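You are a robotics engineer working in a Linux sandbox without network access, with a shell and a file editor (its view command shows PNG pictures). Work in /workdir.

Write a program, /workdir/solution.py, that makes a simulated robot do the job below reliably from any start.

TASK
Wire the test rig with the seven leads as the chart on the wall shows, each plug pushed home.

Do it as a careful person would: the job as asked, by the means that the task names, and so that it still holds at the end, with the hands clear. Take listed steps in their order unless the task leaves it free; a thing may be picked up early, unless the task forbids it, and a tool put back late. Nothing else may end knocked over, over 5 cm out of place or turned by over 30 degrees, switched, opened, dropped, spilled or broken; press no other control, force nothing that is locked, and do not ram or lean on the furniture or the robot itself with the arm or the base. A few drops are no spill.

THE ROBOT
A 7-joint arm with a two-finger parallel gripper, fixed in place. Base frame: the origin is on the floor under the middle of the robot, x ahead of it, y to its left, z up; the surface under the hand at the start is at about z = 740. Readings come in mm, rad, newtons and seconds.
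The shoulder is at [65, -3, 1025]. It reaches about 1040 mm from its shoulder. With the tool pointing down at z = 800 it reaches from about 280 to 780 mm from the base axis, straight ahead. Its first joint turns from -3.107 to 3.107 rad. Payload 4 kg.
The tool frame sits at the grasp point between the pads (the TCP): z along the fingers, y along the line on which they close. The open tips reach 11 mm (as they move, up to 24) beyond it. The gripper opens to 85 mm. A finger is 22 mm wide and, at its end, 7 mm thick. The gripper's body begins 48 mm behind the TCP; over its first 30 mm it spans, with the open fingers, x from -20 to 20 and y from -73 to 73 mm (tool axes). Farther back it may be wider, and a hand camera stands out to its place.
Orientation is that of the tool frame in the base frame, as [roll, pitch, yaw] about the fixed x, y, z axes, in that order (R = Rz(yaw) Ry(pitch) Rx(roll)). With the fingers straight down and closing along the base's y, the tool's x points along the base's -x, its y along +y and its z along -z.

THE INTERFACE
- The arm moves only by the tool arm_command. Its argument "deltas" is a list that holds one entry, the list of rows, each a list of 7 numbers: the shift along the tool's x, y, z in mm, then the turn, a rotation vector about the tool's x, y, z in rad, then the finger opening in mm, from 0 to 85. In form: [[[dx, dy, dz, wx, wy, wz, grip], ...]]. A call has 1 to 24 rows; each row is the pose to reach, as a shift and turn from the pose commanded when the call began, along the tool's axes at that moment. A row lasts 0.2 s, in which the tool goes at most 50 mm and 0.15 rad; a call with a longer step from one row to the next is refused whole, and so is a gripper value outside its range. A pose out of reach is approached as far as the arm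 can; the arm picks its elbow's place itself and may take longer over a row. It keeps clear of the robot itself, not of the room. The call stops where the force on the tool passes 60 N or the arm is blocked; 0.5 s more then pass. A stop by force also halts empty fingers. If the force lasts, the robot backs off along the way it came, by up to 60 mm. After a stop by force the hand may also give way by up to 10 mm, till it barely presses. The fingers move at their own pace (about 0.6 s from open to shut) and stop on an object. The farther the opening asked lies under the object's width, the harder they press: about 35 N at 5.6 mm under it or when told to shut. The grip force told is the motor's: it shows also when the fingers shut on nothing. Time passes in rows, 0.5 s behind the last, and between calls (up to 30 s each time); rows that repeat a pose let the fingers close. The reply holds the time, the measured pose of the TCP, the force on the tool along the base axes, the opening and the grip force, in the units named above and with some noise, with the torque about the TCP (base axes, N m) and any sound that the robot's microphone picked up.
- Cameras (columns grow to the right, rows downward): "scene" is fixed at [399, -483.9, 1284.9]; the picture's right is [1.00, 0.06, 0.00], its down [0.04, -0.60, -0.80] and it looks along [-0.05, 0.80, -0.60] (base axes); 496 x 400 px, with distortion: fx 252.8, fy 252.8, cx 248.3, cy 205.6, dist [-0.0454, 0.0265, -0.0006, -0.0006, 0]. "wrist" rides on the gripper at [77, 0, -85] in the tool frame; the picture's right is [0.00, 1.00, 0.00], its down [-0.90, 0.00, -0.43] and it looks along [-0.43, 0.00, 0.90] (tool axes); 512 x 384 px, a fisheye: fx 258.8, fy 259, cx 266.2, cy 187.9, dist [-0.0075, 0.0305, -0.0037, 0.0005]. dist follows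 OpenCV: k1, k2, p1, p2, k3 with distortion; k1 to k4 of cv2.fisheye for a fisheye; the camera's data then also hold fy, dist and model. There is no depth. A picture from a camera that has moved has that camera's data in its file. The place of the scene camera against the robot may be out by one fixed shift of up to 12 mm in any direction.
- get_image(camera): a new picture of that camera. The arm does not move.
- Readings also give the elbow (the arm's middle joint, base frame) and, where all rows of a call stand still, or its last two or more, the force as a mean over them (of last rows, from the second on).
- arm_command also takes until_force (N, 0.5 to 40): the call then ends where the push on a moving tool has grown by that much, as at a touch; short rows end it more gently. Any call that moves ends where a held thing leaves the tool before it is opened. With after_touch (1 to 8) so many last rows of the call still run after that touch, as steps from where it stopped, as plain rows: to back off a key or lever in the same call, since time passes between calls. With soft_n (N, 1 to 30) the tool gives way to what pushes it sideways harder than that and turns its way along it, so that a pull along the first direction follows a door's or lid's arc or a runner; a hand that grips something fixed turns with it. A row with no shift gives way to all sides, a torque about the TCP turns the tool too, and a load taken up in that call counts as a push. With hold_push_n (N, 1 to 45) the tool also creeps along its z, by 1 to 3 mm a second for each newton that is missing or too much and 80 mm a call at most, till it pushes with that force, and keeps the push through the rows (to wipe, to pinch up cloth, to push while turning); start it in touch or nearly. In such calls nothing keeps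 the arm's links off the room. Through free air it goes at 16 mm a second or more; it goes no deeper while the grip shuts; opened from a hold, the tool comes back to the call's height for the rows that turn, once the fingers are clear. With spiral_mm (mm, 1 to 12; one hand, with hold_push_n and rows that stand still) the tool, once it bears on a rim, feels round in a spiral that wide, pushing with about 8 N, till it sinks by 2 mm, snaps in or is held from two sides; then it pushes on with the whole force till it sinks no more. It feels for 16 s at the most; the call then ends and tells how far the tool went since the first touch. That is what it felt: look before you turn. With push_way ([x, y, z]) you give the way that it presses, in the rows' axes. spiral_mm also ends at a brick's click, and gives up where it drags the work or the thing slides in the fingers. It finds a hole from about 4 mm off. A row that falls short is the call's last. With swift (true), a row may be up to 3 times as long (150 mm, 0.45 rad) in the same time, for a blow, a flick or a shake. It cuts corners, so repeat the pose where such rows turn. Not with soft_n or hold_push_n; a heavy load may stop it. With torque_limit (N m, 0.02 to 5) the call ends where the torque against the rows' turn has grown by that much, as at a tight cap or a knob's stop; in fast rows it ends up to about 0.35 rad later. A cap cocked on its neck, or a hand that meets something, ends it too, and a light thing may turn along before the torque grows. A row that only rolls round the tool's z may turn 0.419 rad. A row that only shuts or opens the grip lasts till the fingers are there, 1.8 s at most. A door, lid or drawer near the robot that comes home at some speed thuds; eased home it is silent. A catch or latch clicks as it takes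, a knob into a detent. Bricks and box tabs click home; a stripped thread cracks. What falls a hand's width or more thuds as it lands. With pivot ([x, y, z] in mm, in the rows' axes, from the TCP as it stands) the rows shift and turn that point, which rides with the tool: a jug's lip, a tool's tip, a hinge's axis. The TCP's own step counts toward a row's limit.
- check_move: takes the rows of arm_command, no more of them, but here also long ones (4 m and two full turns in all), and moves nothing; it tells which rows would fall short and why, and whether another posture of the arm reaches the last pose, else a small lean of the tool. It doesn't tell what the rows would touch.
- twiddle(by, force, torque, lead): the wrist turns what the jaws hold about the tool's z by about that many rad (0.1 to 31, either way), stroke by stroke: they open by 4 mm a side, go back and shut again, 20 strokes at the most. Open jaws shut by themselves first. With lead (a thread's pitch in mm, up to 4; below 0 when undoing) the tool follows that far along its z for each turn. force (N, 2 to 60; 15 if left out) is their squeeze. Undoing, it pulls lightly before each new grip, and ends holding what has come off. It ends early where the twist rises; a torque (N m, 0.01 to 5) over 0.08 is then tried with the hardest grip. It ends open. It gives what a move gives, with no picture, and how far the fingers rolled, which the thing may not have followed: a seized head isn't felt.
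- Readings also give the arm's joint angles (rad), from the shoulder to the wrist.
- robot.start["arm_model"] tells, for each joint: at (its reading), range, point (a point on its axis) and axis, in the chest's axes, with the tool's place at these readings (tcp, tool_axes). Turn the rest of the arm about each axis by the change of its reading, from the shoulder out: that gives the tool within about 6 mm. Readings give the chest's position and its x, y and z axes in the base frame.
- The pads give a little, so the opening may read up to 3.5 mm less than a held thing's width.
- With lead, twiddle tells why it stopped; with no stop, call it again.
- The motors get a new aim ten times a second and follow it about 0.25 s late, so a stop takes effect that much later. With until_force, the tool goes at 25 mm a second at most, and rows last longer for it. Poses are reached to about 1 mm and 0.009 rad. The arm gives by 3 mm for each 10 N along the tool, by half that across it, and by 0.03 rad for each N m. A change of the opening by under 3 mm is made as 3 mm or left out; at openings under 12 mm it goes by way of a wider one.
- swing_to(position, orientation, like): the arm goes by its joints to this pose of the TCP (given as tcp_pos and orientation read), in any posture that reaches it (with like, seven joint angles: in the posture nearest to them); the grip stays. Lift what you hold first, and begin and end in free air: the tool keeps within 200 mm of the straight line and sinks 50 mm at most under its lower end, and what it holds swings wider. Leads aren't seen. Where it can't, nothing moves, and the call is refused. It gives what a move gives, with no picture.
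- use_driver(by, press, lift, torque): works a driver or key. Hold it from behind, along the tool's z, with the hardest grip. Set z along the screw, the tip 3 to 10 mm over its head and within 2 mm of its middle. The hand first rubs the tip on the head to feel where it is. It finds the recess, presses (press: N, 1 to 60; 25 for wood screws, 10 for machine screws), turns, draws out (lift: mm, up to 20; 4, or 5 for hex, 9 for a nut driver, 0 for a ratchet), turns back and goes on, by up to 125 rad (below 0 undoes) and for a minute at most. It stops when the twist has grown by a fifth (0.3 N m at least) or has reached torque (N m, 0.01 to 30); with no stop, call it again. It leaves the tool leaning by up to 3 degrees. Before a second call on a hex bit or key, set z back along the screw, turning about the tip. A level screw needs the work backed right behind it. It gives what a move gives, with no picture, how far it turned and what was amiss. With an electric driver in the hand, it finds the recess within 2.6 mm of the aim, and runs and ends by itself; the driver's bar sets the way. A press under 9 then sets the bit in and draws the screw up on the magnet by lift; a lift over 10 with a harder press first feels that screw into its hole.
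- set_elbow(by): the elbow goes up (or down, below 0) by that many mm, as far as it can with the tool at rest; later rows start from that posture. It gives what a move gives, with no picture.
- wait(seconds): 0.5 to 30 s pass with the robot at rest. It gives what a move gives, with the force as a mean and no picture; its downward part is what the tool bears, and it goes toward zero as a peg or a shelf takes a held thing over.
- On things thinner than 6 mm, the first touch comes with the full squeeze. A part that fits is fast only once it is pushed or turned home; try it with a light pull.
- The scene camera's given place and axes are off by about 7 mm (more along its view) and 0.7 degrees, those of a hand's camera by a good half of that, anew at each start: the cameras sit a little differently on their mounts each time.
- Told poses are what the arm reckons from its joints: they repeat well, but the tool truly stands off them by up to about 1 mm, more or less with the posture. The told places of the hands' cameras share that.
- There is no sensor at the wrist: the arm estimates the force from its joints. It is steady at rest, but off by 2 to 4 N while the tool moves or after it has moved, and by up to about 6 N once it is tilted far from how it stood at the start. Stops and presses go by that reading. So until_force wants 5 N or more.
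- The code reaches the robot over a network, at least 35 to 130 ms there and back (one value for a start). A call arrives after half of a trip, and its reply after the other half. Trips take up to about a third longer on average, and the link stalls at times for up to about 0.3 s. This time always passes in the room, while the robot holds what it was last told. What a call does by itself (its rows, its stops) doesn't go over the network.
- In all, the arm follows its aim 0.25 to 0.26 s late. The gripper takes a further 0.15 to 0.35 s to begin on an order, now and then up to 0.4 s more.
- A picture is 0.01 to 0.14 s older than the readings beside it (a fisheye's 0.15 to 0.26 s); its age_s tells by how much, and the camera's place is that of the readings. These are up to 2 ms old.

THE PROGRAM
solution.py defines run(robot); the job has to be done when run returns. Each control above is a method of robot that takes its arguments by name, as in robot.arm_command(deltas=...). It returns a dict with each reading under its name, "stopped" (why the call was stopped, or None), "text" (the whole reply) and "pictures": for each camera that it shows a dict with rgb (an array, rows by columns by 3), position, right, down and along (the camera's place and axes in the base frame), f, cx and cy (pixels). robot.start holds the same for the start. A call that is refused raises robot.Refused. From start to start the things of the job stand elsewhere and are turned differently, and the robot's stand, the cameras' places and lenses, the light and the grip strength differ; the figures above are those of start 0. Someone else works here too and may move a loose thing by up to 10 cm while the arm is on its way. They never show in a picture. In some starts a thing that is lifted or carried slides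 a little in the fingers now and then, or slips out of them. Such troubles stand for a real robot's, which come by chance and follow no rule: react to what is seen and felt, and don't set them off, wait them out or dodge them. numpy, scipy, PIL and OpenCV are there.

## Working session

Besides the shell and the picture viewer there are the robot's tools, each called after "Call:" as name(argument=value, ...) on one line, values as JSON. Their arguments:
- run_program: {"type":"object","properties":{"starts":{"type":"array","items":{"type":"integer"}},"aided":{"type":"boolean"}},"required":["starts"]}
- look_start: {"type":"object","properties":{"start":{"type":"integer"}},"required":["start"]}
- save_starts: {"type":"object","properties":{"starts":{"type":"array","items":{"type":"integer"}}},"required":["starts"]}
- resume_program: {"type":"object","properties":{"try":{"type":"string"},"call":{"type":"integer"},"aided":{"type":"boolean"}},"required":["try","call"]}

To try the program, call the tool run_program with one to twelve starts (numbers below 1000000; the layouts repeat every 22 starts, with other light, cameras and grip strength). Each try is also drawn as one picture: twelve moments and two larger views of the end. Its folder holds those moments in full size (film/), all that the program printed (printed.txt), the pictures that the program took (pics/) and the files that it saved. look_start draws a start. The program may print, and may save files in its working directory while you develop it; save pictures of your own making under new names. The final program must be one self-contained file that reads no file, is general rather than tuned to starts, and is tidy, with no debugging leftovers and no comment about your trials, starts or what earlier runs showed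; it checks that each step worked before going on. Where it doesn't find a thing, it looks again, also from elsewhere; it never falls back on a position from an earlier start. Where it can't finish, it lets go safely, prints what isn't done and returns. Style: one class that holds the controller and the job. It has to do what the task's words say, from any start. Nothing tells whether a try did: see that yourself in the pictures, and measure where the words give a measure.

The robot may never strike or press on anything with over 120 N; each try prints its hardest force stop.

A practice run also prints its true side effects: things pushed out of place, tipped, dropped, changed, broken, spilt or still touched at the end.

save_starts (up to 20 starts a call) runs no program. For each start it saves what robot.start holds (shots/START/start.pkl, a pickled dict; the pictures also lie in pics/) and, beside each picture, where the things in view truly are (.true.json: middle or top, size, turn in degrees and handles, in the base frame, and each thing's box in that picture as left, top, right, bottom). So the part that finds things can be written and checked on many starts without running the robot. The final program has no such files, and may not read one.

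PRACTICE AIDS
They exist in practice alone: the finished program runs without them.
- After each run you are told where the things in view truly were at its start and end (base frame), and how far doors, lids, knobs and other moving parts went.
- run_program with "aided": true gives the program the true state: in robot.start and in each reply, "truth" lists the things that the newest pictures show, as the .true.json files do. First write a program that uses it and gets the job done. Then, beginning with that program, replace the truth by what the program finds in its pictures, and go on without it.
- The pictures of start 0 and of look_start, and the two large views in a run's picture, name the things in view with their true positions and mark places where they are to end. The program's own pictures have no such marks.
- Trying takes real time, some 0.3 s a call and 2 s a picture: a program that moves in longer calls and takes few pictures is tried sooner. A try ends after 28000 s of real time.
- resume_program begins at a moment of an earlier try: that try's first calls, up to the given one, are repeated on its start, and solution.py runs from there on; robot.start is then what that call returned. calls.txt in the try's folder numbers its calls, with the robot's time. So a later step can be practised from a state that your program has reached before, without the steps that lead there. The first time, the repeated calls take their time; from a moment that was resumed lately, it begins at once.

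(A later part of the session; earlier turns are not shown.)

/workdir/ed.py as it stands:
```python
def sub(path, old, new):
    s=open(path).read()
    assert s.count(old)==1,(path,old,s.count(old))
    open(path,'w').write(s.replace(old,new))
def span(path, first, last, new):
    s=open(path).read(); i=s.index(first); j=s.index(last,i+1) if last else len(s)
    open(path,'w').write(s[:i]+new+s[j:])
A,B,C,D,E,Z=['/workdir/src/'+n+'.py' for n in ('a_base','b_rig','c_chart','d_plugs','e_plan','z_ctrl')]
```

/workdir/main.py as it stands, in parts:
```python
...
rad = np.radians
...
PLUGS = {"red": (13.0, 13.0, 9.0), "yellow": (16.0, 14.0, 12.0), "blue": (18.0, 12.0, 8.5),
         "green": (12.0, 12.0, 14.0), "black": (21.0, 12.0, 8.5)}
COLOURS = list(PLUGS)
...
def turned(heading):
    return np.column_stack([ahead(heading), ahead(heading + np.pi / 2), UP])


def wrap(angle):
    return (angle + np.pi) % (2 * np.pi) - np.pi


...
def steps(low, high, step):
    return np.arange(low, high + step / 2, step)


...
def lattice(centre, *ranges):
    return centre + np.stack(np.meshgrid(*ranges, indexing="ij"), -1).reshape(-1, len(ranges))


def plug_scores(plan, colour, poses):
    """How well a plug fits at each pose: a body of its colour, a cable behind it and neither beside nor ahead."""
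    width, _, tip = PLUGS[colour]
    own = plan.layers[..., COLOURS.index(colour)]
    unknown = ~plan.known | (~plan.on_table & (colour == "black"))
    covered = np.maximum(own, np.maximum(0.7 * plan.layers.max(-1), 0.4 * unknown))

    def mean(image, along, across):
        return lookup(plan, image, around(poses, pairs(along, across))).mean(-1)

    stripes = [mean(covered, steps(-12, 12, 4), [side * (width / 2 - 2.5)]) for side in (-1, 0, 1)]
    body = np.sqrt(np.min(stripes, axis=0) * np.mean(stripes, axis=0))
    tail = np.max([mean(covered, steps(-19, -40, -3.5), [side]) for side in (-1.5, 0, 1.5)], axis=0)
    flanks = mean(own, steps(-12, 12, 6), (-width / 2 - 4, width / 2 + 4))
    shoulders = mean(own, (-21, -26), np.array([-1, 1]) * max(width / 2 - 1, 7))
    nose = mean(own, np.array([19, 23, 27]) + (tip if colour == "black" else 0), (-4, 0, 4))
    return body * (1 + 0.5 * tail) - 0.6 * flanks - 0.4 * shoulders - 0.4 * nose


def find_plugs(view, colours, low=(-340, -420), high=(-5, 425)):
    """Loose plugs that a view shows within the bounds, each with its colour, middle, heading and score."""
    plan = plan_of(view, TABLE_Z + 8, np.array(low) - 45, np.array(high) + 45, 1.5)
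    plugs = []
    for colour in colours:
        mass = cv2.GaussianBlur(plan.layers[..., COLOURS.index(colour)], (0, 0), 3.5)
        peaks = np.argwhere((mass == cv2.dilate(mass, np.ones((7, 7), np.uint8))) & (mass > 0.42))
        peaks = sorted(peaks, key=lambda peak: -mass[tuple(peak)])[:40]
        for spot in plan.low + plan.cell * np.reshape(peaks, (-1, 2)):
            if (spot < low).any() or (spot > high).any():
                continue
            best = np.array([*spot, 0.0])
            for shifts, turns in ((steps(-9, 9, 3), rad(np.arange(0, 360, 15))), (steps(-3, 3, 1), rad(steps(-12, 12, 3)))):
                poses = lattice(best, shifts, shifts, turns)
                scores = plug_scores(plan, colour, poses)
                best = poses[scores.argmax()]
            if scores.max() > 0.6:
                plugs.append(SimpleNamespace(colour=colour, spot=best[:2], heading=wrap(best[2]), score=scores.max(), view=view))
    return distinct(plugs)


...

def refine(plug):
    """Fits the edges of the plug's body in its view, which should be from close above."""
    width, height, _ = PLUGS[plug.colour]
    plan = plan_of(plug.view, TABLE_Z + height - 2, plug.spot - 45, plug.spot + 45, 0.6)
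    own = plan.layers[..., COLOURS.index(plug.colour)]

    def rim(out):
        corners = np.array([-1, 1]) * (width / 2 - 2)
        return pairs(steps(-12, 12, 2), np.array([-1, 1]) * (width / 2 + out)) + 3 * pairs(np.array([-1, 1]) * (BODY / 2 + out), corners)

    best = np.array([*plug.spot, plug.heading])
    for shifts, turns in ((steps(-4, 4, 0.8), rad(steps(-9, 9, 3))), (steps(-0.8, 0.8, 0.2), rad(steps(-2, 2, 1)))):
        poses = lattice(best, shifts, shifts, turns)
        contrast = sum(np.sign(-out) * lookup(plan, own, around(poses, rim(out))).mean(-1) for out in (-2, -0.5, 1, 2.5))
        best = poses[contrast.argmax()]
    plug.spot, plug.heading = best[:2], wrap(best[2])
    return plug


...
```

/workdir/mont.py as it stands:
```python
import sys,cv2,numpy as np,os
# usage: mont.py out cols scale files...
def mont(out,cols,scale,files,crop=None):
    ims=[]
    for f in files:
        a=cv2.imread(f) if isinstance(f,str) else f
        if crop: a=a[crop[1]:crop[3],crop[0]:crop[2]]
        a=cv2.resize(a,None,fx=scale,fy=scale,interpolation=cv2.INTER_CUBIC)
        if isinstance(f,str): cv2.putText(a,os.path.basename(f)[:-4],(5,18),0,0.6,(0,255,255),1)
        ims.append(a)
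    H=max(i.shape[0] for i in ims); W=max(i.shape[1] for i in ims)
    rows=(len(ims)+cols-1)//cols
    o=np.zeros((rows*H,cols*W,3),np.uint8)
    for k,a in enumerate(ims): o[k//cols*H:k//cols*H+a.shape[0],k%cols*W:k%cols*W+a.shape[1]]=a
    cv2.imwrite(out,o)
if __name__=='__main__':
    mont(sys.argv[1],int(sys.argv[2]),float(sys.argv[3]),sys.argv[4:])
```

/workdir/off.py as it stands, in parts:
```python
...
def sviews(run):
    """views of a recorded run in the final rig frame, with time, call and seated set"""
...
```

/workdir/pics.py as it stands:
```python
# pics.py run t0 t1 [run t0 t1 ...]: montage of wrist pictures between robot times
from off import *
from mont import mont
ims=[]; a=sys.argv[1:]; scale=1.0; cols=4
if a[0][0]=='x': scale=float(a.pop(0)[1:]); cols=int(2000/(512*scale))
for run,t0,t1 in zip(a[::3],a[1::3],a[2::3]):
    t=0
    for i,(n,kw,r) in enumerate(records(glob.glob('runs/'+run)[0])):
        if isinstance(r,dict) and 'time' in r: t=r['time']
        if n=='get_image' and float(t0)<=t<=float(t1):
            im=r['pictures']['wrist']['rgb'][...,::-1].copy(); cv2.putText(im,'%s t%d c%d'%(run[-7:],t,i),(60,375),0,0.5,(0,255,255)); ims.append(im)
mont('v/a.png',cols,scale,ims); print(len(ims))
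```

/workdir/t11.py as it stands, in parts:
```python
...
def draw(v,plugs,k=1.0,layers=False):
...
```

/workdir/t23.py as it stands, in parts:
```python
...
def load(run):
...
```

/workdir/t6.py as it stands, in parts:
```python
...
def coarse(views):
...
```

```bash
cd /workdir && python3 brief.py runs/014_start5 runs/014_start6 runs/014_start9 runs/014_start10 | cut -c1-220; cat off.py calls.py truth.py held.py
```

```text
##### runs/014_start5
 | rig [-4.2  1.5  0.8] [2 4 5 5 4 5 2 5 4 4 5 5 3 2] 0.18 halt-173,232,990: stopped in row 9: the arm was blocked (arm near the robot's body); th | Setback: stopped in row 9: the arm was blocked (arm near the robot's bo
56 sv3 red[24/151] bla[10/145] S1 yel t15 (-80,221,-1) b6/30/0.0 w16.0 11.2@20!
86 sv1 S4 yel t15 (-80,175,-43) b6/30/0.1 w16.0 11.7@23!
120 sv3 red[26/184] bla[11/175] S0 red t15 (-137,335,-14) b6/27/0.0 w12.8 8.3@27!
153 sv2 red[31/181] S2 red t15 (-135,271,-55) b14/27/0.0 w13.2 8.9@17!
184 sv2 bla[12/178] S3 red t15 (-127,124,-12) b14/27/0.1 w13.2 8.7@19!
212 sv1 S5 red t15 (-118,77,-52) b6/27/0.0 w12.8 8.6@24!
243 sv2 bla[12/178] S7 bla t15 (-79,-113,-21) b6/35/0.0 w21.2 8.5@24!
272 sv1 bla[25/189] S10 bla t15 (-89,-162,-42) b6/35/0.0 w20.8 8.9@23!
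302 sv2 S9 blu t15 (-120,-41,16) b14/23/2.4 tug [-121 -41] pinch [-155 -51 16 5] goal [-176 -46] | pinched 3.2
329 sv2 S9 blu t15 (-159,-55,-1) b10/27/0.2 w18.0 7.9@19!
356 sv1 S6 blu t15 (-134,-2,57) b6/32/0.1 w18.0 7.8@17!
384 sv1 S8 gre t35 (-41,-257,-13) b6/26/0.0 w12.0 13.2@26!
413 sv1 S12 gre t35 (-50,-301,-39) b6/26/0.0 w12.0 13.2@21!
440 sv1 S13 bla t35 (-122,-351,12) b6/35/0.0 w21.2 7.6@19!
465 sv1 S11 bla t15 (-78,-260,40) b6/35/0.0 w20.8 8.5@20! | All seven leads are plugged in.
##### runs/014_start6
 | rig [ 1.8  0.4 -8.6] [3 4 5 6 5 6 3 5 5 5 6 5 4 3] 0.15
74 sv3 red[25/166] bla[10/150] S7 bla t15 (-77,-88,-8) b6/35/0.0 w21.1 8.0@14!
106 sv2 bla[17/185] S10 bla t15 (-70,-142,-33) b6/35/0.0 w21.1 8.1@21!
141 sv3 red[26/195] S9 blu t15 (-100,-25,-22) b6/32/0.1 w18.1 7.9@23!
172 sv1 S6 blu t15 (-77,15,41) b6/27/0.5 w18.1 8.3@19!
208 sv3 red[25/194] S3 red t15 (-88,144,4) b6/27/0.0 w12.9 9.1@20!
241 sv2 red[23/161] S5 red t15 (-87,98,-20) b6/27/0.0 w13.3 8.7@20!
274 sv2 S4 yel t15 (-90,226,27) b6/30/0.0 w15.9 11.3@21!
304 sv1 S1 yel t15 (-107,262,55) b6/30/0.0 w15.9 11.7@14!
338 sv2 S0 red t15 (-94,378,9) b6/27/0.0 w12.9 8.4@21!
369 sv1 S2 red t15 (-49,308,-14) b6/27/4.9 tug [-51 309] pinch [-109 324 -18 5] goal [-116 329] | pinched 3.3
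395 sv1 S2 red t15 (-88,280,-47) b6/18/4.4 tug [-86 278] pinch [-114 309 -46 5] goal [-126 323] | pinched 3.3
422 sv1 S2 red t15 (-123,300,-60) b6/27/0.0 w13.3 8.9@24!
455 sv1 S13 bla t35 (-101,-339,17) b6/35/0.0 w21.1 7.8@26!
485 sv1 S11 bla t15 (-78,-259,41) b6/35/0.0 w20.7 8.4@25!
515 sv1 S8 gre t15 (-191,-175,30) b6/26/0.0 w11.8 13.1@26!
547 sv1 S12 gre t35 (-151,-221,-60) b6/26/0.0 w11.8 12.4@18! | All seven leads are plugged in.
##### runs/014_start9
 | rig [-0.8  3.5 -1.5] [3 4 5 6 5 5 3 5 6 5 6 5 4 3] 0.14
80 sv3 red[22/88] bla[11/169] S10 bla t15 (-30,-127,18) b14/35/0.1 w21.3 8.8@23!
111 sv2 bla[14/159] S7 bla t15 (-47,-85,23) b6/35/0.0 w21.3 8.7@25!
147 sv3 red[21/120] S9 blu t15 (-139,-6,6) b6/32/0.1 w17.9 8.7@20!
176 sv1 S6 blu t15 (-138,38,65) b6/27/0.8 w17.9 8.0@22!
213 sv3 red[22/119] S3 red t15 (-35,155,-26) b6/27/0.1 w12.9 8.7@26!
254 sv2 red[20/129] S5 red t15 (-56,112,-22) b6/27/0.0 w12.9 8.6@21!
287 sv2 S4 yel t15 (-47,218,-24) b6/30/0.1 w16.0 11.1@19!
319 sv1 S1 yel t15 (-56,227,17) b6/30/0.0 w16.0 12.4@21!
351 sv2 S0 red t15 (-176,336,-19) b6/27/0.0 w12.9 8.9@21!
381 sv1 S2 red t15 (-180,268,-79) b6/27/0.0 w12.9 8.3@22!
415 sv1 S12 gre t35 (-34,-268,39) b6/26/0.0 w12.0 13.3@20!
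442 sv1 S8 gre t15 (-64,-230,36) b6/26/0.0 w12.0 13.8@14!
469 sv1 S13 bla t35 (-97,-375,10) b6/35/0.0 w20.7 7.3@22! OUT13:-1.4
496 sv1 S11 bla t35 (-41,-289,16) b6/30/2.8 tug [-41 -290] pinch [-104 -310 17 20] goal [-106 -320] | pinched 3.6
522 sv1 S11 bla t15 (-135,-263,64) b10/35/0.0 w21.3 9.0@13! | All seven leads are plugged in.
##### runs/014_start10
 | rig [-1.3  3.5 -7.6] [3 4 5 6 5 5 4 5 5 4 6 5 4 3] 0.18
70 sv3 red[17/193] bla[9/161] S7 bla t15 (-94,-106,-29) b6/35/0.0 w21.1 8.9@27!
102 sv1 bla[27/225] S10 bla t15 (-98,-157,-49) b6/35/0.0 w21.1 9.0@21!
137 sv3 red[19/226] S9 blu t15 (-46,8,25) b14/27/0.3 w18.0 8.4@23!
168 sv1 S6 blu t15 (-67,48,43) b6/27/0.4 w18.0 8.6@23!
203 sv3 red[17/223] S5 red t15 (-50,101,17) b6/27/0.0 w12.9 8.8@24!
232 sv1 red[77/268] S3 red t15 (-64,148,18) b6/27/0.0 w12.9 8.9@18!
263 sv2 S4 yel t15 (-38,220,-3) b6/30/0.0 w16.0 11.5@20!
292 sv1 S1 yel t15 (-42,250,31) b6/30/0.0 w16.0 12.1@17!
323 sv2 S0 red t15 (-125,389,-2) b6/27/0.0 w12.9 8.1@22!
354 sv1 S2 red t15 (-69,285,-27) b6/27/1.6 tug [-70 286] pinch [-118 312 -30 5] goal [-125 326] | pinched 3.1
380 sv1 S2 red t15 (-105,280,-54) b6/18/9.1 tug [-106 281] pinch [-126 310 -56 5] goal [-141 311] | pinched 2.7
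407 sv1 S2 red t15 (-135,292,-61) b6/27/0.0 w13.3 8.8@15!
437 sv1 S8 gre t15 (-123,-227,-2) b6/26/0.0 w11.9 14.0@26!
468 sv1 S12 gre t35 (-119,-271,-52) b6/26/0.0 w11.9 13.1@25!
498 sv1 S13 bla t35 (-113,-364,0) b6/35/0.0 w21.1 7.9@23!
526 sv1 S11 bla t35 (-50,-283,25) b6/35/2.1 tug [-49 -283] pinch [-110 -309 23 5] goal [-109 -323] | pinched 3.7
552 sv1 S11 bla t15 (-131,-261,63) b14/30/4.0 tug [-131 -260] pinch [-146 -293 66 5] goal [-156 -285] | pinched 6.1
582 sv1 S11 bla t15 (-171,-263,78) b6/35/0.0 w21.1 9.4@20! | All seven leads are plugged in.
import sys,glob,pickle,cv2,time; sys.path.insert(0,'/workdir')
import main
from main import *
def records(run):
    log=pickle.load(open(run+'/log.pkl','rb'))
    files={c:sorted(glob.glob(f'{run}/pics/*_{c}.png'),key=lambda f:int(f.split('/')[-1].split('_')[0])) for c in('wrist','scene')}
    for n,kw,r in log:
        if isinstance(r,dict):
            for c,p in (r.get('pictures') or {}).items():
                f=files[c].pop(0); p['rgb']=cv2.imread(f)[...,::-1].copy(); p['file']=f
    return log
def views(run,origin=None,heading=None,err=None):
    log=records(run); w=Wiring(SimpleNamespace(start=log[0][2])); out=[]
    if origin is not None: w.origin,w.frame=origin,turned(heading)
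    if err is not None: w.mount_error=err
    for n,kw,r in log:
        if n=='get_image' or n=='start':
            if 'wrist' in r['pictures']:
                v=w.view_of(r['pictures']['wrist']); v.file=r['pictures']['wrist']['file']; out.append(v)
        elif isinstance(r,dict) and 'tcp_pos' in r: w.reading=r
    return out

def sviews(run):
    """views of a recorded run in the final rig frame, with time, call and seated set"""
    log=records(run); st=[r['state'] for n,kw,r in log if isinstance(r,dict) and 'state' in r][-1]
    w=Wiring(SimpleNamespace(start=log[0][2])); out=[]
    w.origin,w.frame,w.mount_error=np.array(st['origin']),np.array(st['frame']),np.array(st['mount_error'])
    for i,(n,kw,r) in enumerate(log):
        if n=='get_image':
            w.seated=set(r['state']['seated']); v=w.view_of(r['pictures']['wrist']); v.call=i; v.t=w.reading['time']; v.seated=r['state']['seated']; v.sockets=np.array(st['sockets']); out.append(v)
        elif isinstance(r,dict) and 'tcp_pos' in r: w.reading=r
    return out
import pickle,sys,numpy as np
from scipy.spatial.transform import Rotation
np.set_printoptions(linewidth=200,suppress=True,precision=1)
log=pickle.load(open('runs/'+sys.argv[1]+'/log.pkl','rb'))
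for i,(n,kw,r) in enumerate(log):
    if isinstance(r,str): print(i,n,r); continue
    if 'time' in r and float(sys.argv[2])<=r['time']<=float(sys.argv[3]) and 'state' in r:
        o,F=np.array(r['state']['origin']),np.array(r['state']['frame'])
        print(i,n[:5],len(kw.get('deltas',[[]])[0]),r['time'],(r['tcp_pos']-o)@F,'F',np.array(r.get('mean force',r['contact_force']))@F,'T',(np.array(r['torque'])@F).round(2).tolist(),r['width'],(r['stopped'] or '')[:40],np.array(r['joint angles']) if len(sys.argv)>4 else '')
import pickle,sys,numpy as np
np.set_printoptions(linewidth=200,suppress=True,precision=1)
log=pickle.load(open('runs/'+sys.argv[1]+'/log.pkl','rb')); t=0
for i,(n,kw,r) in enumerate(log):
    if isinstance(r,str): continue
    t=r.get('time',t)
    if 'tcp_pos' in r: tcp=r['tcp_pos']
    if n=='get_image' and float(sys.argv[2])<=t<=float(sys.argv[3]):
        o,F=np.array(r['state']['origin']),np.array(r['state']['frame']); h=np.degrees(np.arctan2(F[1,0],F[0,0]))
        print(i,t,'tcp',(tcp-o)@F,*[('%s %s'%((x['centre']-o)@F,{k:(round(v+90-h) if k.startswith('turn') else v) for k,v in x.items() if k not in('name','centre','box')})) for x in r['truth'] if sys.argv[4] in x['name'] and 'plug' in x['name']])
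# held.py run t0 t1: enlarged crops of the held plug
from off import *
from mont import mont
ims=[]; a=sys.argv[1:]
for run,t0,t1 in zip(a[::3],a[1::3],a[2::3]):
    t=0;w=0;f=0
    for i,(n,kw,r) in enumerate(records(glob.glob('runs/'+run)[0])):
        if isinstance(r,dict) and 'time' in r: t=r['time']; w=r['width']; f=r['finger_force']
        if n=='get_image' and float(t0)<=t<=float(t1) and w>9 and f>15:
            p=r['pictures']['wrist']; c=int(p['cx'])
            im=cv2.resize(p['rgb'][140:270,c-32:c+32,::-1],None,fx=3,fy=3,interpolation=cv2.INTER_CUBIC); im=(255*(im/255)**0.7).astype(np.uint8)
            cv2.putText(im,'%s t%d'%(run[9:],t),(3,12),0,0.45,(0,255,255)); ims.append(im)
mont('v/a.png',10,1,ims); print(len(ims))
```

```bash
cd /workdir && python3 calls.py 014_start3 476 506 | cut -c1-190; python3 pics.py x0.95 014_start3 472 520; cat t11.py t22.py
```

```text
320 arm_c 8 477.0 [-203.1    0.3  979. ] F [-0.2 -2.5 -0.1] T [0.26, -0.19, 0.21] 0.0  
322 arm_c 7 480.0 [-189.9 -159.5  825.5] F [-1.4 -2.9  0.6] T [0.28, -0.21, 0.34] 26.0  
324 arm_c 7 483.4 [-236.  -149.6  979.2] F [-1.  -1.5 -0.8] T [0.02, -0.19, 0.09] 0.0  
326 arm_c 11 486.7 [-193.2 -133.   841.4] F [ 0.2 -1.2  0. ] T [0.11, -0.18, 0.09] 18.0  
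328 arm_c 2 487.7 [-193.1 -131.6  820.8] F [-0.6 -0.2  0.5] T [-0.04, -0.3, -0.05] 18.0  
329 arm_c 2 490.4 [-190.9 -126.9  765.9] F [-1.3 -1.3  0.2] T [0.15, -0.28, -0.08] 18.0  
330 arm_c 4 492.2 [-190.8 -127.1  766.2] F [-0.6 -0.3 -0.3] T [-0.14, -0.18, -0.14] 3.2  
331 arm_c 4 496.6 [-198.9 -116.9  789.3] F [ 3.7 -2.3 -1.7] T [0.1, -0.27, 0.26] 3.2 stopped in row 4: the force on the tool  
332 arm_c 1 497.9 [-198.5 -116.9  769.8] F [ 4.3 -2.2  0.3] T [0.1, -0.17, 0.09] 3.2  
333 arm_c 4 499.7 [-201.3 -116.9  768.3] F [ 0.7 -1.4  0.4] T [0.01, -0.44, 0.09] 18.4  
334 arm_c 3 500.8 [-199.9 -120.2  843.5] F [ 7.7  1.9 -4.5] T [0.06, -0.13, -0.01] 19.2  
335 arm_c 12 503.1 [-175.1 -157.5  893.7] F [ 7.8  5.  -5.7] T [0.04, -0.38, 0.22] 18.4 stopped in row 6: the force on the tool  
336 arm_c 4 505.0 [-176.2 -158.8  893.6] F [ 2.3  1.4 -3. ] T [0.25, -0.31, 0.05] 28.4  
8
from off import *
from mont import mont
COL=dict(red=(0,0,255),yellow=(0,255,255),blue=(255,100,0),green=(0,255,0),black=(255,255,255))
def draw(v,plugs,k=1.0,layers=False):
    P=grid(748*UP,ahead(0),ahead(np.pi/2),steps(20,-350,-1/k),steps(480,-440,-1/k))
    im=sample(v,v.rgb,P)[...,::-1].copy()
    if layers: im=np.clip(plan_of(v,748,(-350,-440),(20,480),1/k).layers[::-1,::-1]@np.array([COL[c] for c in COLOURS],np.float32),0,255).astype(np.uint8)
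    for p in plugs:
        w=PLUGS[p.colour][0]/2
        q=around(np.r_[p.spot,p.heading],[(15,w),(24,0),(15,-w),(-15,-w),(-15,w)])
        px=np.stack([(480-q[:,1])*k,(20-q[:,0])*k],1)
        cv2.polylines(im,[(px*16).astype(np.int32)],True,(255,255,255),1,cv2.LINE_AA,4)
        cv2.putText(im,'%s%.2f'%(p.colour[2],p.score),tuple((px[1]+[-15,-4]).astype(int)),0,0.4,(255,0,255))
    return im
if __name__=='__main__':
  ims=[]
  for run in sys.argv[1:]:
    o,h,err,S=pickle.load(open(run+'/rig.pkl','rb')); V=views(run,o,h,err)
    for v in (V[1],):
        t=time.time(); pl=find_plugs(v,COLOURS); print(run,len(pl),round(time.time()-t,2))
        ims+=[draw(v,pl),draw(v,[],layers=True)]
  mont('v/a.png',2,1,ims)
from t11 import *
import re
ims=[]
for run in sys.argv[1:]:
    V=sviews('runs/'+run)
    for l in open('runs/'+run+'/printed.txt'):
        if '== socket' in l: col=l.split()[4]; tilt=rad(float(l.split()[6]))
        m=re.match(r'(\d+) plug \[\s*(\S+)\s+(\S+)\s*\] (\S+) (.*)',l)
        if not m: continue
        v=min(V,key=lambda v:abs(v.t-float(m[1])))
        plug=SimpleNamespace(colour=col,spot=np.array([float(m[2]),float(m[3])]),heading=rad(float(m[4])),view=v,score=1)
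        t=time.time(); plan=surroundings(plug,v.seated); g=grips(plug,tilt,plan)[0]
        print(run,m[1],col,m[5],'->',[round(float(x),2) for x in vars(g).values()],round(time.time()-t,2))
        if g.blocked>0.45 or eval(m[5])[3]>0.6:
            c=plug.spot; k=2.5
            P=grid(np.r_[c,744],ahead(0),ahead(np.pi/2),steps(50,-110,-1/k),steps(65,-65,-1/k))
            im=np.clip(sample(v,v.rgb,P)[...,::-1]*1.2,0,255).astype(np.uint8)
            h=lookup(plan,plan.hanging,P[...,:2]); im[(h>0.5)]=im[(h>0.5)]//2+np.array([127,0,127],np.uint8)
            px=lambda q:np.stack([(65-(q[:,1]-c[1]))*k,(50-(q[:,0]-c[0]))*k],1).astype(np.int32)
            w=g.opening/2+8; cv2.polylines(im,[px(around(where(plug),[(15-g.back,g.aside+w),(15-g.back,g.aside-w),(-7-g.back,g.aside-w),(-7-g.back,g.aside+w)]))],True,(255,255,255))
            cv2.polylines(im,[px(plan.route)],False,(255,255,0))
            cv2.putText(im,'%s t%s %.1f'%(run[9:],m[1],g.blocked),(3,15),0,0.5,(0,255,255)); ims.append(im)
mont('v/a.png',6,1,ims)
```

View /workdir/v/a.png

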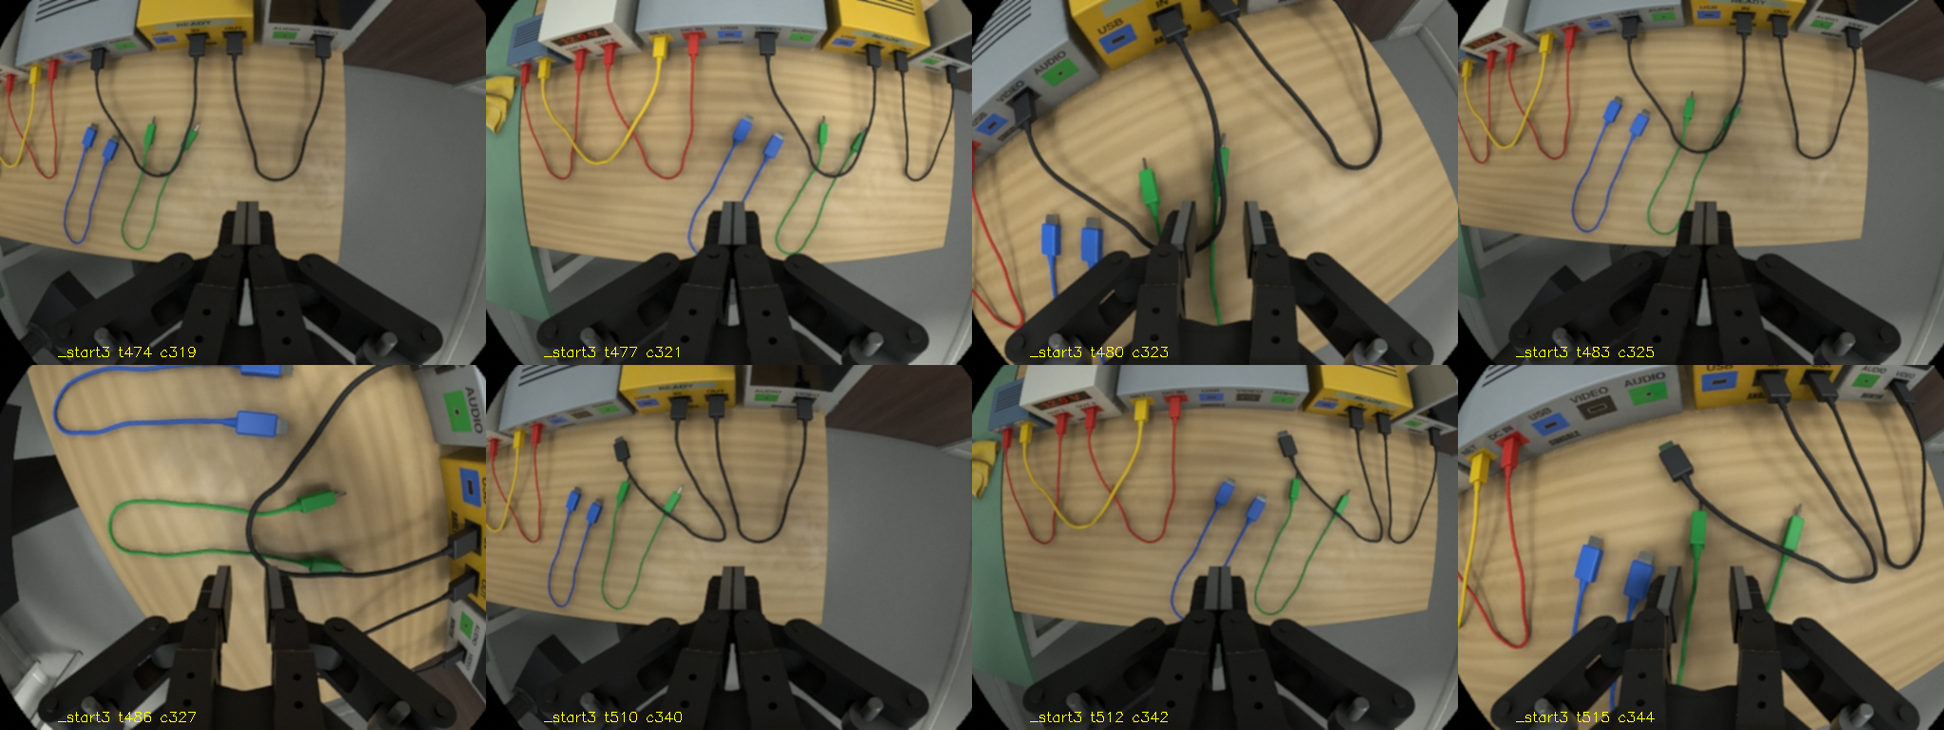

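```bash
cd /workdir && cat > t24.py <<'E'
import pickle,sys,numpy as np
from scipy.spatial.transform import Rotation
np.set_printoptions(linewidth=200,suppress=True,precision=1)
log=pickle.load(open('runs/'+sys.argv[1]+'/log.pkl','rb'))
for i,(n,kw,r) in enumerate(log):
    if isinstance(r,str): continue
    if 'orientation' in r and n=='arm_command' and float(sys.argv[2])<=r['time']<=float(sys.argv[3]):
        o,F=np.array(r['state']['origin']),np.array(r['state']['frame']); A=F.T@Rotation.from_euler('xyz',r['orientation']).as_matrix()
        print(i,r['time'],(r['tcp_pos']-o)@F,'tilt %.1f yaw %.1f roll %.1f'%(np.degrees(np.arctan2(A[2,0],-A[2,2])),np.degrees(np.arctan2(A[0,1],-A[1,1])),np.degrees(A[2,1])),'F',np.array(r.get('mean force',r['contact_force']))@F,r['width'],'snap' in r['text'])
E
python3 t24.py 014_start13 400 432; echo; python3 t24.py 014_start13 482 495;  echo; python3 t24.py 014_start13 180 200; python3 truth.py 014_start13 165 175 blue;python3 truth.py 014_start13 392 398 yellow
```

```text
223 400.1 [-99.4 198.3 771.1] tilt 15.0 yaw -43.0 roll 0.2 F [-1.2 -0.6  1. ] 16.0 False
224 401.7 [-112.2  210.7  831.9] tilt 15.0 yaw -43.0 roll 0.2 F [-1.2  0.5 -0.6] 16.0 False
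225 404.1 [-59.9 105.  824.5] tilt 15.1 yaw 0.1 roll -0.1 F [-1.1  1.6  1.2] 16.0 False
227 405.9 [-41.3 104.9 804. ] tilt 15.1 yaw 0.1 roll -0.2 F [-1.8  0.3  0. ] 16.0 False
228 408.0 [-29.6 104.8 804.5] tilt 14.5 yaw 0.0 roll -0.1 F [-9.6 -1.   3.1] 16.0 False
229 409.4 [-27.7 104.5 804.6] tilt 14.0 yaw 0.1 roll -0.1 F [-13.2   0.1   2.6] 16.0 False
230 410.9 [-27.4 104.5 805. ] tilt 13.5 yaw 0.1 roll -0.1 F [-16.2   0.4   2.4] 16.0 False
231 412.3 [-27.1 104.6 805.5] tilt 12.9 yaw 0.2 roll -0.1 F [-21.7   0.9   3. ] 16.0 False
232 413.8 [-26.8 104.7 805.7] tilt 12.3 yaw 0.2 roll 0.0 F [-26.2   0.1   1.8] 16.0 False
233 415.2 [-26.4 104.6 806.1] tilt 11.7 yaw 0.1 roll 0.0 F [-26.6  -0.5  -1. ] 16.0 False
234 416.8 [-26.2 104.6 806.2] tilt 11.3 yaw 0.1 roll 0.0 F [-27.   -0.4  -1.8] 16.0 False
235 418.2 [-26.  104.5 806.2] tilt 11.0 yaw 0.1 roll -0.3 F [-28.2  -1.5  -2.6] 16.0 False
236 420.0 [-40.9 105.5 805.2] tilt 15.1 yaw 0.0 roll 0.0 F [-0.4  0.  -0.6] 16.0 False
237 421.2 [-41.  105.2 801.2] tilt 15.1 yaw 0.0 roll 0.0 F [-0.5 -0.2  1.4] 16.0 False
238 423.3 [-35.4 105.  802.2] tilt 13.9 yaw 0.1 roll -0.1 F [-19.3  -1.4   8.8] 16.0 False
239 424.7 [-35.1 105.  802.7] tilt 13.2 yaw 0.2 roll -0.1 F [-22.8  -2.1   7.4] 16.0 False
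240 426.0 [-41.5 104.8 801. ] tilt 15.1 yaw 0.0 roll -0.0 F [-1.3 -0.1  1. ] 16.0 False
241 427.2 [-41.3 105.2 807.5] tilt 15.1 yaw 0.0 roll -0.0 F [-1.5  1.3  0.4] 16.0 False
242 429.3 [-36.2 105.4 807.6] tilt 13.8 yaw 0.2 roll -0.1 F [-19.5   0.    5.8] 16.0 False
243 430.7 [-36.  105.4 807.9] tilt 13.2 yaw 0.2 roll -0.1 F [-26.3  -0.3   7.5] 16.0 False
244 431.9 [-41.6 104.9 806.9] tilt 15.1 yaw 0.1 roll -0.0 F [0.4 0.2 0.9] 16.0 False

274 482.3 [-66.2 104.5 820.8] tilt 35.2 yaw 0.1 roll -0.2 F [-1.6  0.2  0.8] 16.0 False
276 484.1 [-47.4 104.9 800.6] tilt 35.1 yaw 0.0 roll -0.1 F [-0.6 -0.3  0.1] 16.0 False
277 486.2 [-36.  104.8 801.3] tilt 34.6 yaw -0.1 roll 0.0 F [-10.3  -0.3   1. ] 16.0 False
278 487.6 [-34.  104.8 801.5] tilt 34.1 yaw 0.1 roll 0.0 F [-13.4   0.7  -1.6] 16.0 False
279 489.0 [-33.7 105.  801.8] tilt 33.6 yaw -0.2 roll 0.2 F [-20.    0.7   0.5] 16.0 False
280 490.4 [-30.8 104.8 802.1] tilt 33.3 yaw -0.2 roll 0.2 F [-21.4  -0.1  -1.3] 16.0 True
281 491.9 [-30.  104.7 801.9] tilt 33.2 yaw 0.0 roll 0.2 F [-26.4   0.2   1.2] 16.0 False
282 493.1 [-30.4 104.6 800.9] tilt 34.8 yaw 0.0 roll 0.1 F [-3.   0.1 -0.7] 16.0 False
283 495.0 [-31.3 105.2 801.8] tilt 34.9 yaw 0.0 roll 0.1 F [-2.2 -0.7 -0.3] 25.7 False

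90 181.1 [-57.1   9.9 825.8] tilt 15.0 yaw -0.3 roll 0.1 F [-1.7  0.6  0.3] 18.0 False
92 182.9 [-37.8  10.4 805.2] tilt 15.0 yaw -0.3 roll 0.1 F [-1.7 -0.2  1. ] 18.0 False
93 184.7 [-29.7   9.9 806.4] tilt 14.4 yaw -0.2 roll -0.0 F [-8.8 -0.5  3.2] 18.0 False
94 186.2 [-28.1   9.9 806.6] tilt 14.0 yaw -0.3 roll 0.0 F [-11.6  -0.4   3.2] 18.0 False
95 187.6 [-26.5   9.8 807.2] tilt 13.5 yaw -0.3 roll -0.0 F [-16.   -0.4   3.4] 18.0 False
96 189.1 [-26.2   9.8 807.5] tilt 12.9 yaw -0.5 roll 0.0 F [-21.   -0.3   3. ] 18.0 False
97 190.5 [-26.    9.7 807.4] tilt 12.4 yaw -0.0 roll -0.1 F [-25.5   1.4   2.8] 18.0 False
98 192.0 [-25.5   9.7 807.7] tilt 11.6 yaw -0.1 roll -0.1 F [-25.9  -0.8   1.2] 18.0 False
99 193.4 [-25.1   9.6 808. ] tilt 11.0 yaw -0.0 roll -0.1 F [-26.2  -0.2  -0.2] 18.0 False
100 194.8 [-24.6   9.6 808.3] tilt 10.4 yaw -0.1 roll -0.1 F [-26.2  -0.7  -0.3] 18.0 False
101 196.5 [-37.9  10.3 806.1] tilt 15.3 yaw 0.1 roll 0.1 F [-0.7  0.7  1.3] 18.0 False
102 197.7 [-37.5  10.2 802.6] tilt 15.0 yaw 0.1 roll 0.1 F [-1.9  0.4  0.2] 18.0 False
103 199.6 [-31.9  10.6 802.6] tilt 14.1 yaw 0.1 roll 0.0 F [-12.8   0.9   4.3] 18.0 False
83 166.9 tcp [-204.2  270.8  978.7] [-121.8   37.1  747. ] {'size': [18.0, 12.0, 49.0], 'yaw': -130.0, 'tilt': 87, 'foot_top_z': [740.0, 754.0]} [-154.8    6.2  746. ] {'size': [18.0, 12.0, 49.0], 'yaw': -129.0, 'tilt': 90, 'foot_top_z': [740.0, 752.0]}
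85 171.0 tcp [-141.1   54.9  839.6] [-121.8   37.1  747. ] {'size': [18.0, 12.0, 49.0], 'yaw': -130.0, 'tilt': 87, 'foot_top_z': [740.0, 754.0]} [-154.8    6.2  746. ] {'size': [18.0, 12.0, 49.0], 'yaw': -129.0, 'tilt': 90, 'foot_top_z': [740.0, 752.0]}
220 394.2 tcp [-112.6  210.9  839. ] [-13.5 315.  780. ] {'size': [16.0, 14.0, 53.0], 'yaw': -90.0, 'tilt': 90, 'foot_top_z': [773.0, 787.0]} [-91.6 191.1 747. ] {'size': [16.0, 14.0, 53.0], 'yaw': -133.0, 'tilt': 90, 'foot_top_z': [740.0, 754.0]}
```

```bash
cd /workdir && cat > t25.py <<'E'
from t23 import *
for run in sys.argv[1:]:
    out=[]
    for v in load(run):
        if v.place[2]<1000 and v.opening>20:
            for x in v.truth:
                if x.p[2]<760 and np.linalg.norm((v.tcp+v.tool[:,2]*100-x.p))<18: out.append('%s%d/%.0f'%(x.colour[:3],x.tilt,x.p[2]-740-PLUGS[x.colour][1]/2))
    print(run,*out)
E
python3 t25.py 014_start3 014_start5 014_start6 014_start9 014_start10 014_start13
```

```text
014_start3 red90/-0 red90/-0 red90/-0 red90/-0 yel90/0 yel90/0 bla90/0 bla90/0 blu90/0 blu90/0
014_start5 yel90/0 yel90/0 red90/-0 red90/-0 red90/-0 red90/-0 bla90/0 bla90/0 blu90/0 blu90/0 blu90/0 gre90/0
014_start6 bla90/0 bla90/0 blu90/0 blu90/0 red90/-0 red90/-0 yel90/0 yel90/0 red90/-0 red90/-0 red90/-0 red90/-0
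014_start9 bla90/0 bla90/0 blu90/0 blu90/0 red90/-0 red90/-0 yel90/0 yel90/0 red90/-0 red90/-0
014_start10 bla89/0 bla90/0 blu90/0 blu90/0 red90/-0 red90/-0 yel90/0 yel90/0 red90/-0 red90/-0 red90/-0 red90/0 gre90/0 gre90/0 bla90/0 bla90/0
014_start13 bla90/0 bla90/0 blu87/1 blu90/0 blu87/1 yel90/0 yel90/0 yel90/0 red90/-0 red90/0 red90/-0 red90/0 red90/-0 red90/-0 red90/0 red90/-0 red90/-0 red90/0 red90/-0 red90/0 red90/0 red90/-0 red90/-0 red90/0 red90/-0 red90/-0 red90/-0 red90/-0 red90/-0 red90/-0 red90/-0
```

```bash
cd /workdir && cat > t26.py <<'E'
import re,glob,sys
for run in sorted(sum((glob.glob('runs/'+a) for a in sys.argv[1:]),[])):
    out=[]; prev=0; done=False
    for l in open(run+'/printed.txt'):
        if '== socket' in l: col=l.split()[4][:3]; done=False; prev=0
        m=re.search(r'push (\(.*?\)) (\S+) (\S+) \[\s*(\S+)\s+(\S+)\s+(\S+)\]',l)
        if m:
            if 'snap' in l and not done: out.append('%s:%d-%d'%(col,prev,float(m[4]))); done=True
            prev=float(m[4])
    print(run[5:],*sorted(out))
E
python3 t26.py '009*' '010*' '011*' '014*'
```

```text
009_start1
009_start11
009_start12
009_start16
009_start17
009_start20
009_start7
009_start8
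010_start2
011_start0 bla:12-15 bla:13-17 bla:14-16 bla:16-16 blu:13-17 blu:29-29 gre:0-8 gre:27-27 red:10-14 red:11-14 red:11-17 red:14-18 yel:11-16 yel:11-16
011_start12 bla:10-13 bla:13-16 bla:13-17 bla:16-16 blu:14-21 blu:27-28 gre:0-9 gre:22-26 red:11-15 red:13-14 red:28-27 red:9-14 yel:13-17 yel:13-17
011_start7 bla:10-12 bla:12-12 bla:17-20 bla:17-21 blu:16-24 blu:18-23 gre:13-21 gre:9-14 red:12-15 red:14-16 red:16-17 red:26-24 yel:11-17 yel:13-17
014_start10 bla:15-18 bla:15-18 bla:22-20 bla:24-23 blu:12-15 blu:15-16 gre:16-16 gre:19-21 red:11-11 red:14-16 red:18-15 red:9-8 yel:10-10 yel:12-13
014_start13 bla:11-11 bla:14-15 bla:15-16 bla:16-19 blu:15-15 blu:24-23 gre:20-20 gre:21-23 red:13-12 red:18-20 red:21-19 red:21-21 yel:12-12 yel:19-21
014_start3 bla:13-12 bla:17-18 bla:17-18 bla:20-20 blu:18-17 blu:23-24 gre:12-14 red:11-10 red:11-11 red:15-16 red:17-15 yel:12-14 yel:18-16
014_start5 bla:11-12 bla:13-12 bla:16-17 bla:17-18 blu:13-10 blu:14-12 gre:12-13 gre:20-18 red:13-11 red:13-12 red:15-20 red:19-21 yel:11-14 yel:17-18
014_start6 bla:11-9 bla:16-15 bla:17-19 bla:19-20 blu:14-13 blu:16-16 gre:12-13 gre:22-21 red:12-14 red:13-16 red:14-15 red:15-14 yel:14-17 yel:9-9
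014_start9 bla:11-11 bla:16-15 bla:17-17 bla:18-19 blu:13-14 blu:21-22 gre:11-12 gre:8-8 red:15-15 red:15-16 red:16-14 red:19-20 yel:11-12 yel:13-14
```

```bash
cd /workdir && cp -r src src_v3 && cat > e1.py <<'E'
from ed import *
# --- detection of plugs that lie side by side
sub(D,'''    flanks = mean(own, steps(-12, 12, 6), (-width / 2 - 4, width / 2 + 4))
''','''    flanks = [mean(own, steps(-12, 12, 6), [side * (width / 2 + 4)]) for side in (-1, 1)]
''')
sub(D,'''- 0.6 * flanks - 0.4''','''- 0.45 * np.minimum(*flanks) - 0.15 * np.maximum(*flanks) - 0.4''')
span(D,'''            best = np.array([*spot, 0.0])
''','def refine(','''            coarse = lattice([*spot, 0], steps(-9, 9, 3), steps(-9, 9, 3), rad(np.arange(0, 360, 15)))
            promise = plug_scores(plan, colour, coarse)
            while promise.max() > 0.5:
                poses = lattice(coarse[promise.argmax()], steps(-3, 3, 1), steps(-3, 3, 1), rad(steps(-12, 12, 3)))
                scores = plug_scores(plan, colour, poses)
                best = poses[scores.argmax()]
                plugs.append(SimpleNamespace(colour=colour, spot=best[:2], heading=wrap(best[2]), score=scores.max(), view=view))
                promise[overlaps(plugs[-1], coarse[:, :2])] = 0
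    return distinct([plug for plug in plugs if plug.score > 0.6])


def overlaps(plug, spots):
    """Whether another plug of its kind at each of these spots would stand on this one."""
    along, across = abs((spots - plug.spot) @ turned(plug.heading)[:2, :2]).T
    return (along < 24) & (across < 0.7 * PLUGS[plug.colour][0])


def distinct(plugs):
    """The plugs, best first, without those that stand on a better one."""
    kept = []
    for plug in sorted(plugs, key=lambda plug: -plug.score):
        if not any(other.colour == plug.colour and overlaps(other, plug.spot) for other in kept):
            kept.append(plug)
    return kept


def same_plug(plug, other):
    return (plug.colour == other.colour and overlaps(plug, other.spot) and np.linalg.norm(plug.spot - other.spot) < 15
            and abs(wrap(plug.heading - other.heading)) < 0.5)


''')
E
python3 e1.py && python3 build.py && time python3 t23.py ch 014_start3 014_start5 014_start6 014_start9 014_start10 014_start13
```

```text
15 85 median [-0.02  0.56  0.05] sd [0.97 0.47 1.09]
35 4 median [-2.88  0.66 -0.45] sd [1.53 0.39 0.85]
014_start3 196.8 yellow 15 [-2.42  1.24  1.  ] 1.5 90
014_start3 225.3 yellow 15 [-2.48  1.12  1.  ] 1.4999648798082341 90
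014_start5 61.9 yellow 15 [-2.9 -0.1 -0.9] 1.5 90
014_start5 89.0 yellow 15 [-2.18  0.28  0.1 ] 1.497963025194972 90
014_start5 387.8 green 35 [-2.63  0.72  1.1 ] 1.4955623596056085 90
014_start10 267.6 yellow 15 [-2.11  0.19  0.06] 1.5 90
014_start10 440.0 green 15 [-2.52  0.61  0.06] 1.5 90
014_start10 471.4 green 35 [-3.26 -0.06 -0.94] 1.4976369162020169 90
014_start13 363.9 yellow 15 [-2.04  0.72  0.04] 1.5 90
014_start13 394.2 yellow 15 [-2.75  0.31  0.04] 1.2822185866489362 90
014_start13 472.4 yellow 35 [-3.13  0.6   0.04] 1.3893712270890906 90
123 views; true [  0   0   0   0   0   0 215] false [ 0 75 14 17 13  4  0]
false start9 209.8 yellow [-193.  276.] 1.16
false start9 111.1 yellow [-192.  276.] 1.15
false start9 144.0 yellow [-190.  277.] 1.13
false start13 1222.5 yellow [-112.  298.] 1.11
false start6 135.6 yellow [-121.  253.] 1.1
false start13 159.9 yellow [-132.  238.] 1.09
false start3 65.4 yellow [-163.  212.] 1.07
false start6 103.5 yellow [-123.  252.] 1.06
false start10 263.2 yellow [-48. 219.] 1.04
false start6 274.0 yellow [-126.  252.] 1.02
real	0m27.951s
user	0m45.333s
sys	0m1.455s
```

```bash
cd /workdir && cat > t27.py <<'E'
from t11 import *
ims=[]
a=sys.argv[1:]
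for run,t in zip(a[::2],a[1::2]):
    v=min(sviews('runs/'+run),key=lambda v:abs(v.t-float(t)))
    im=draw(v,find_plugs(v,COLOURS),1.5); im2=draw(v,[],1.5,True)
    c=int((480-v.place[1])*1.5); lo=max(0,c-300); ims+=[im[:520,lo:lo+600],im2[:520,lo:lo+600]]
mont('v/a.png',4,0.8,ims)
E
python3 t27.py 014_start9 209.8 014_start13 1222.5 014_start6 135.6 014_start13 700
```

```text
(no output)
```

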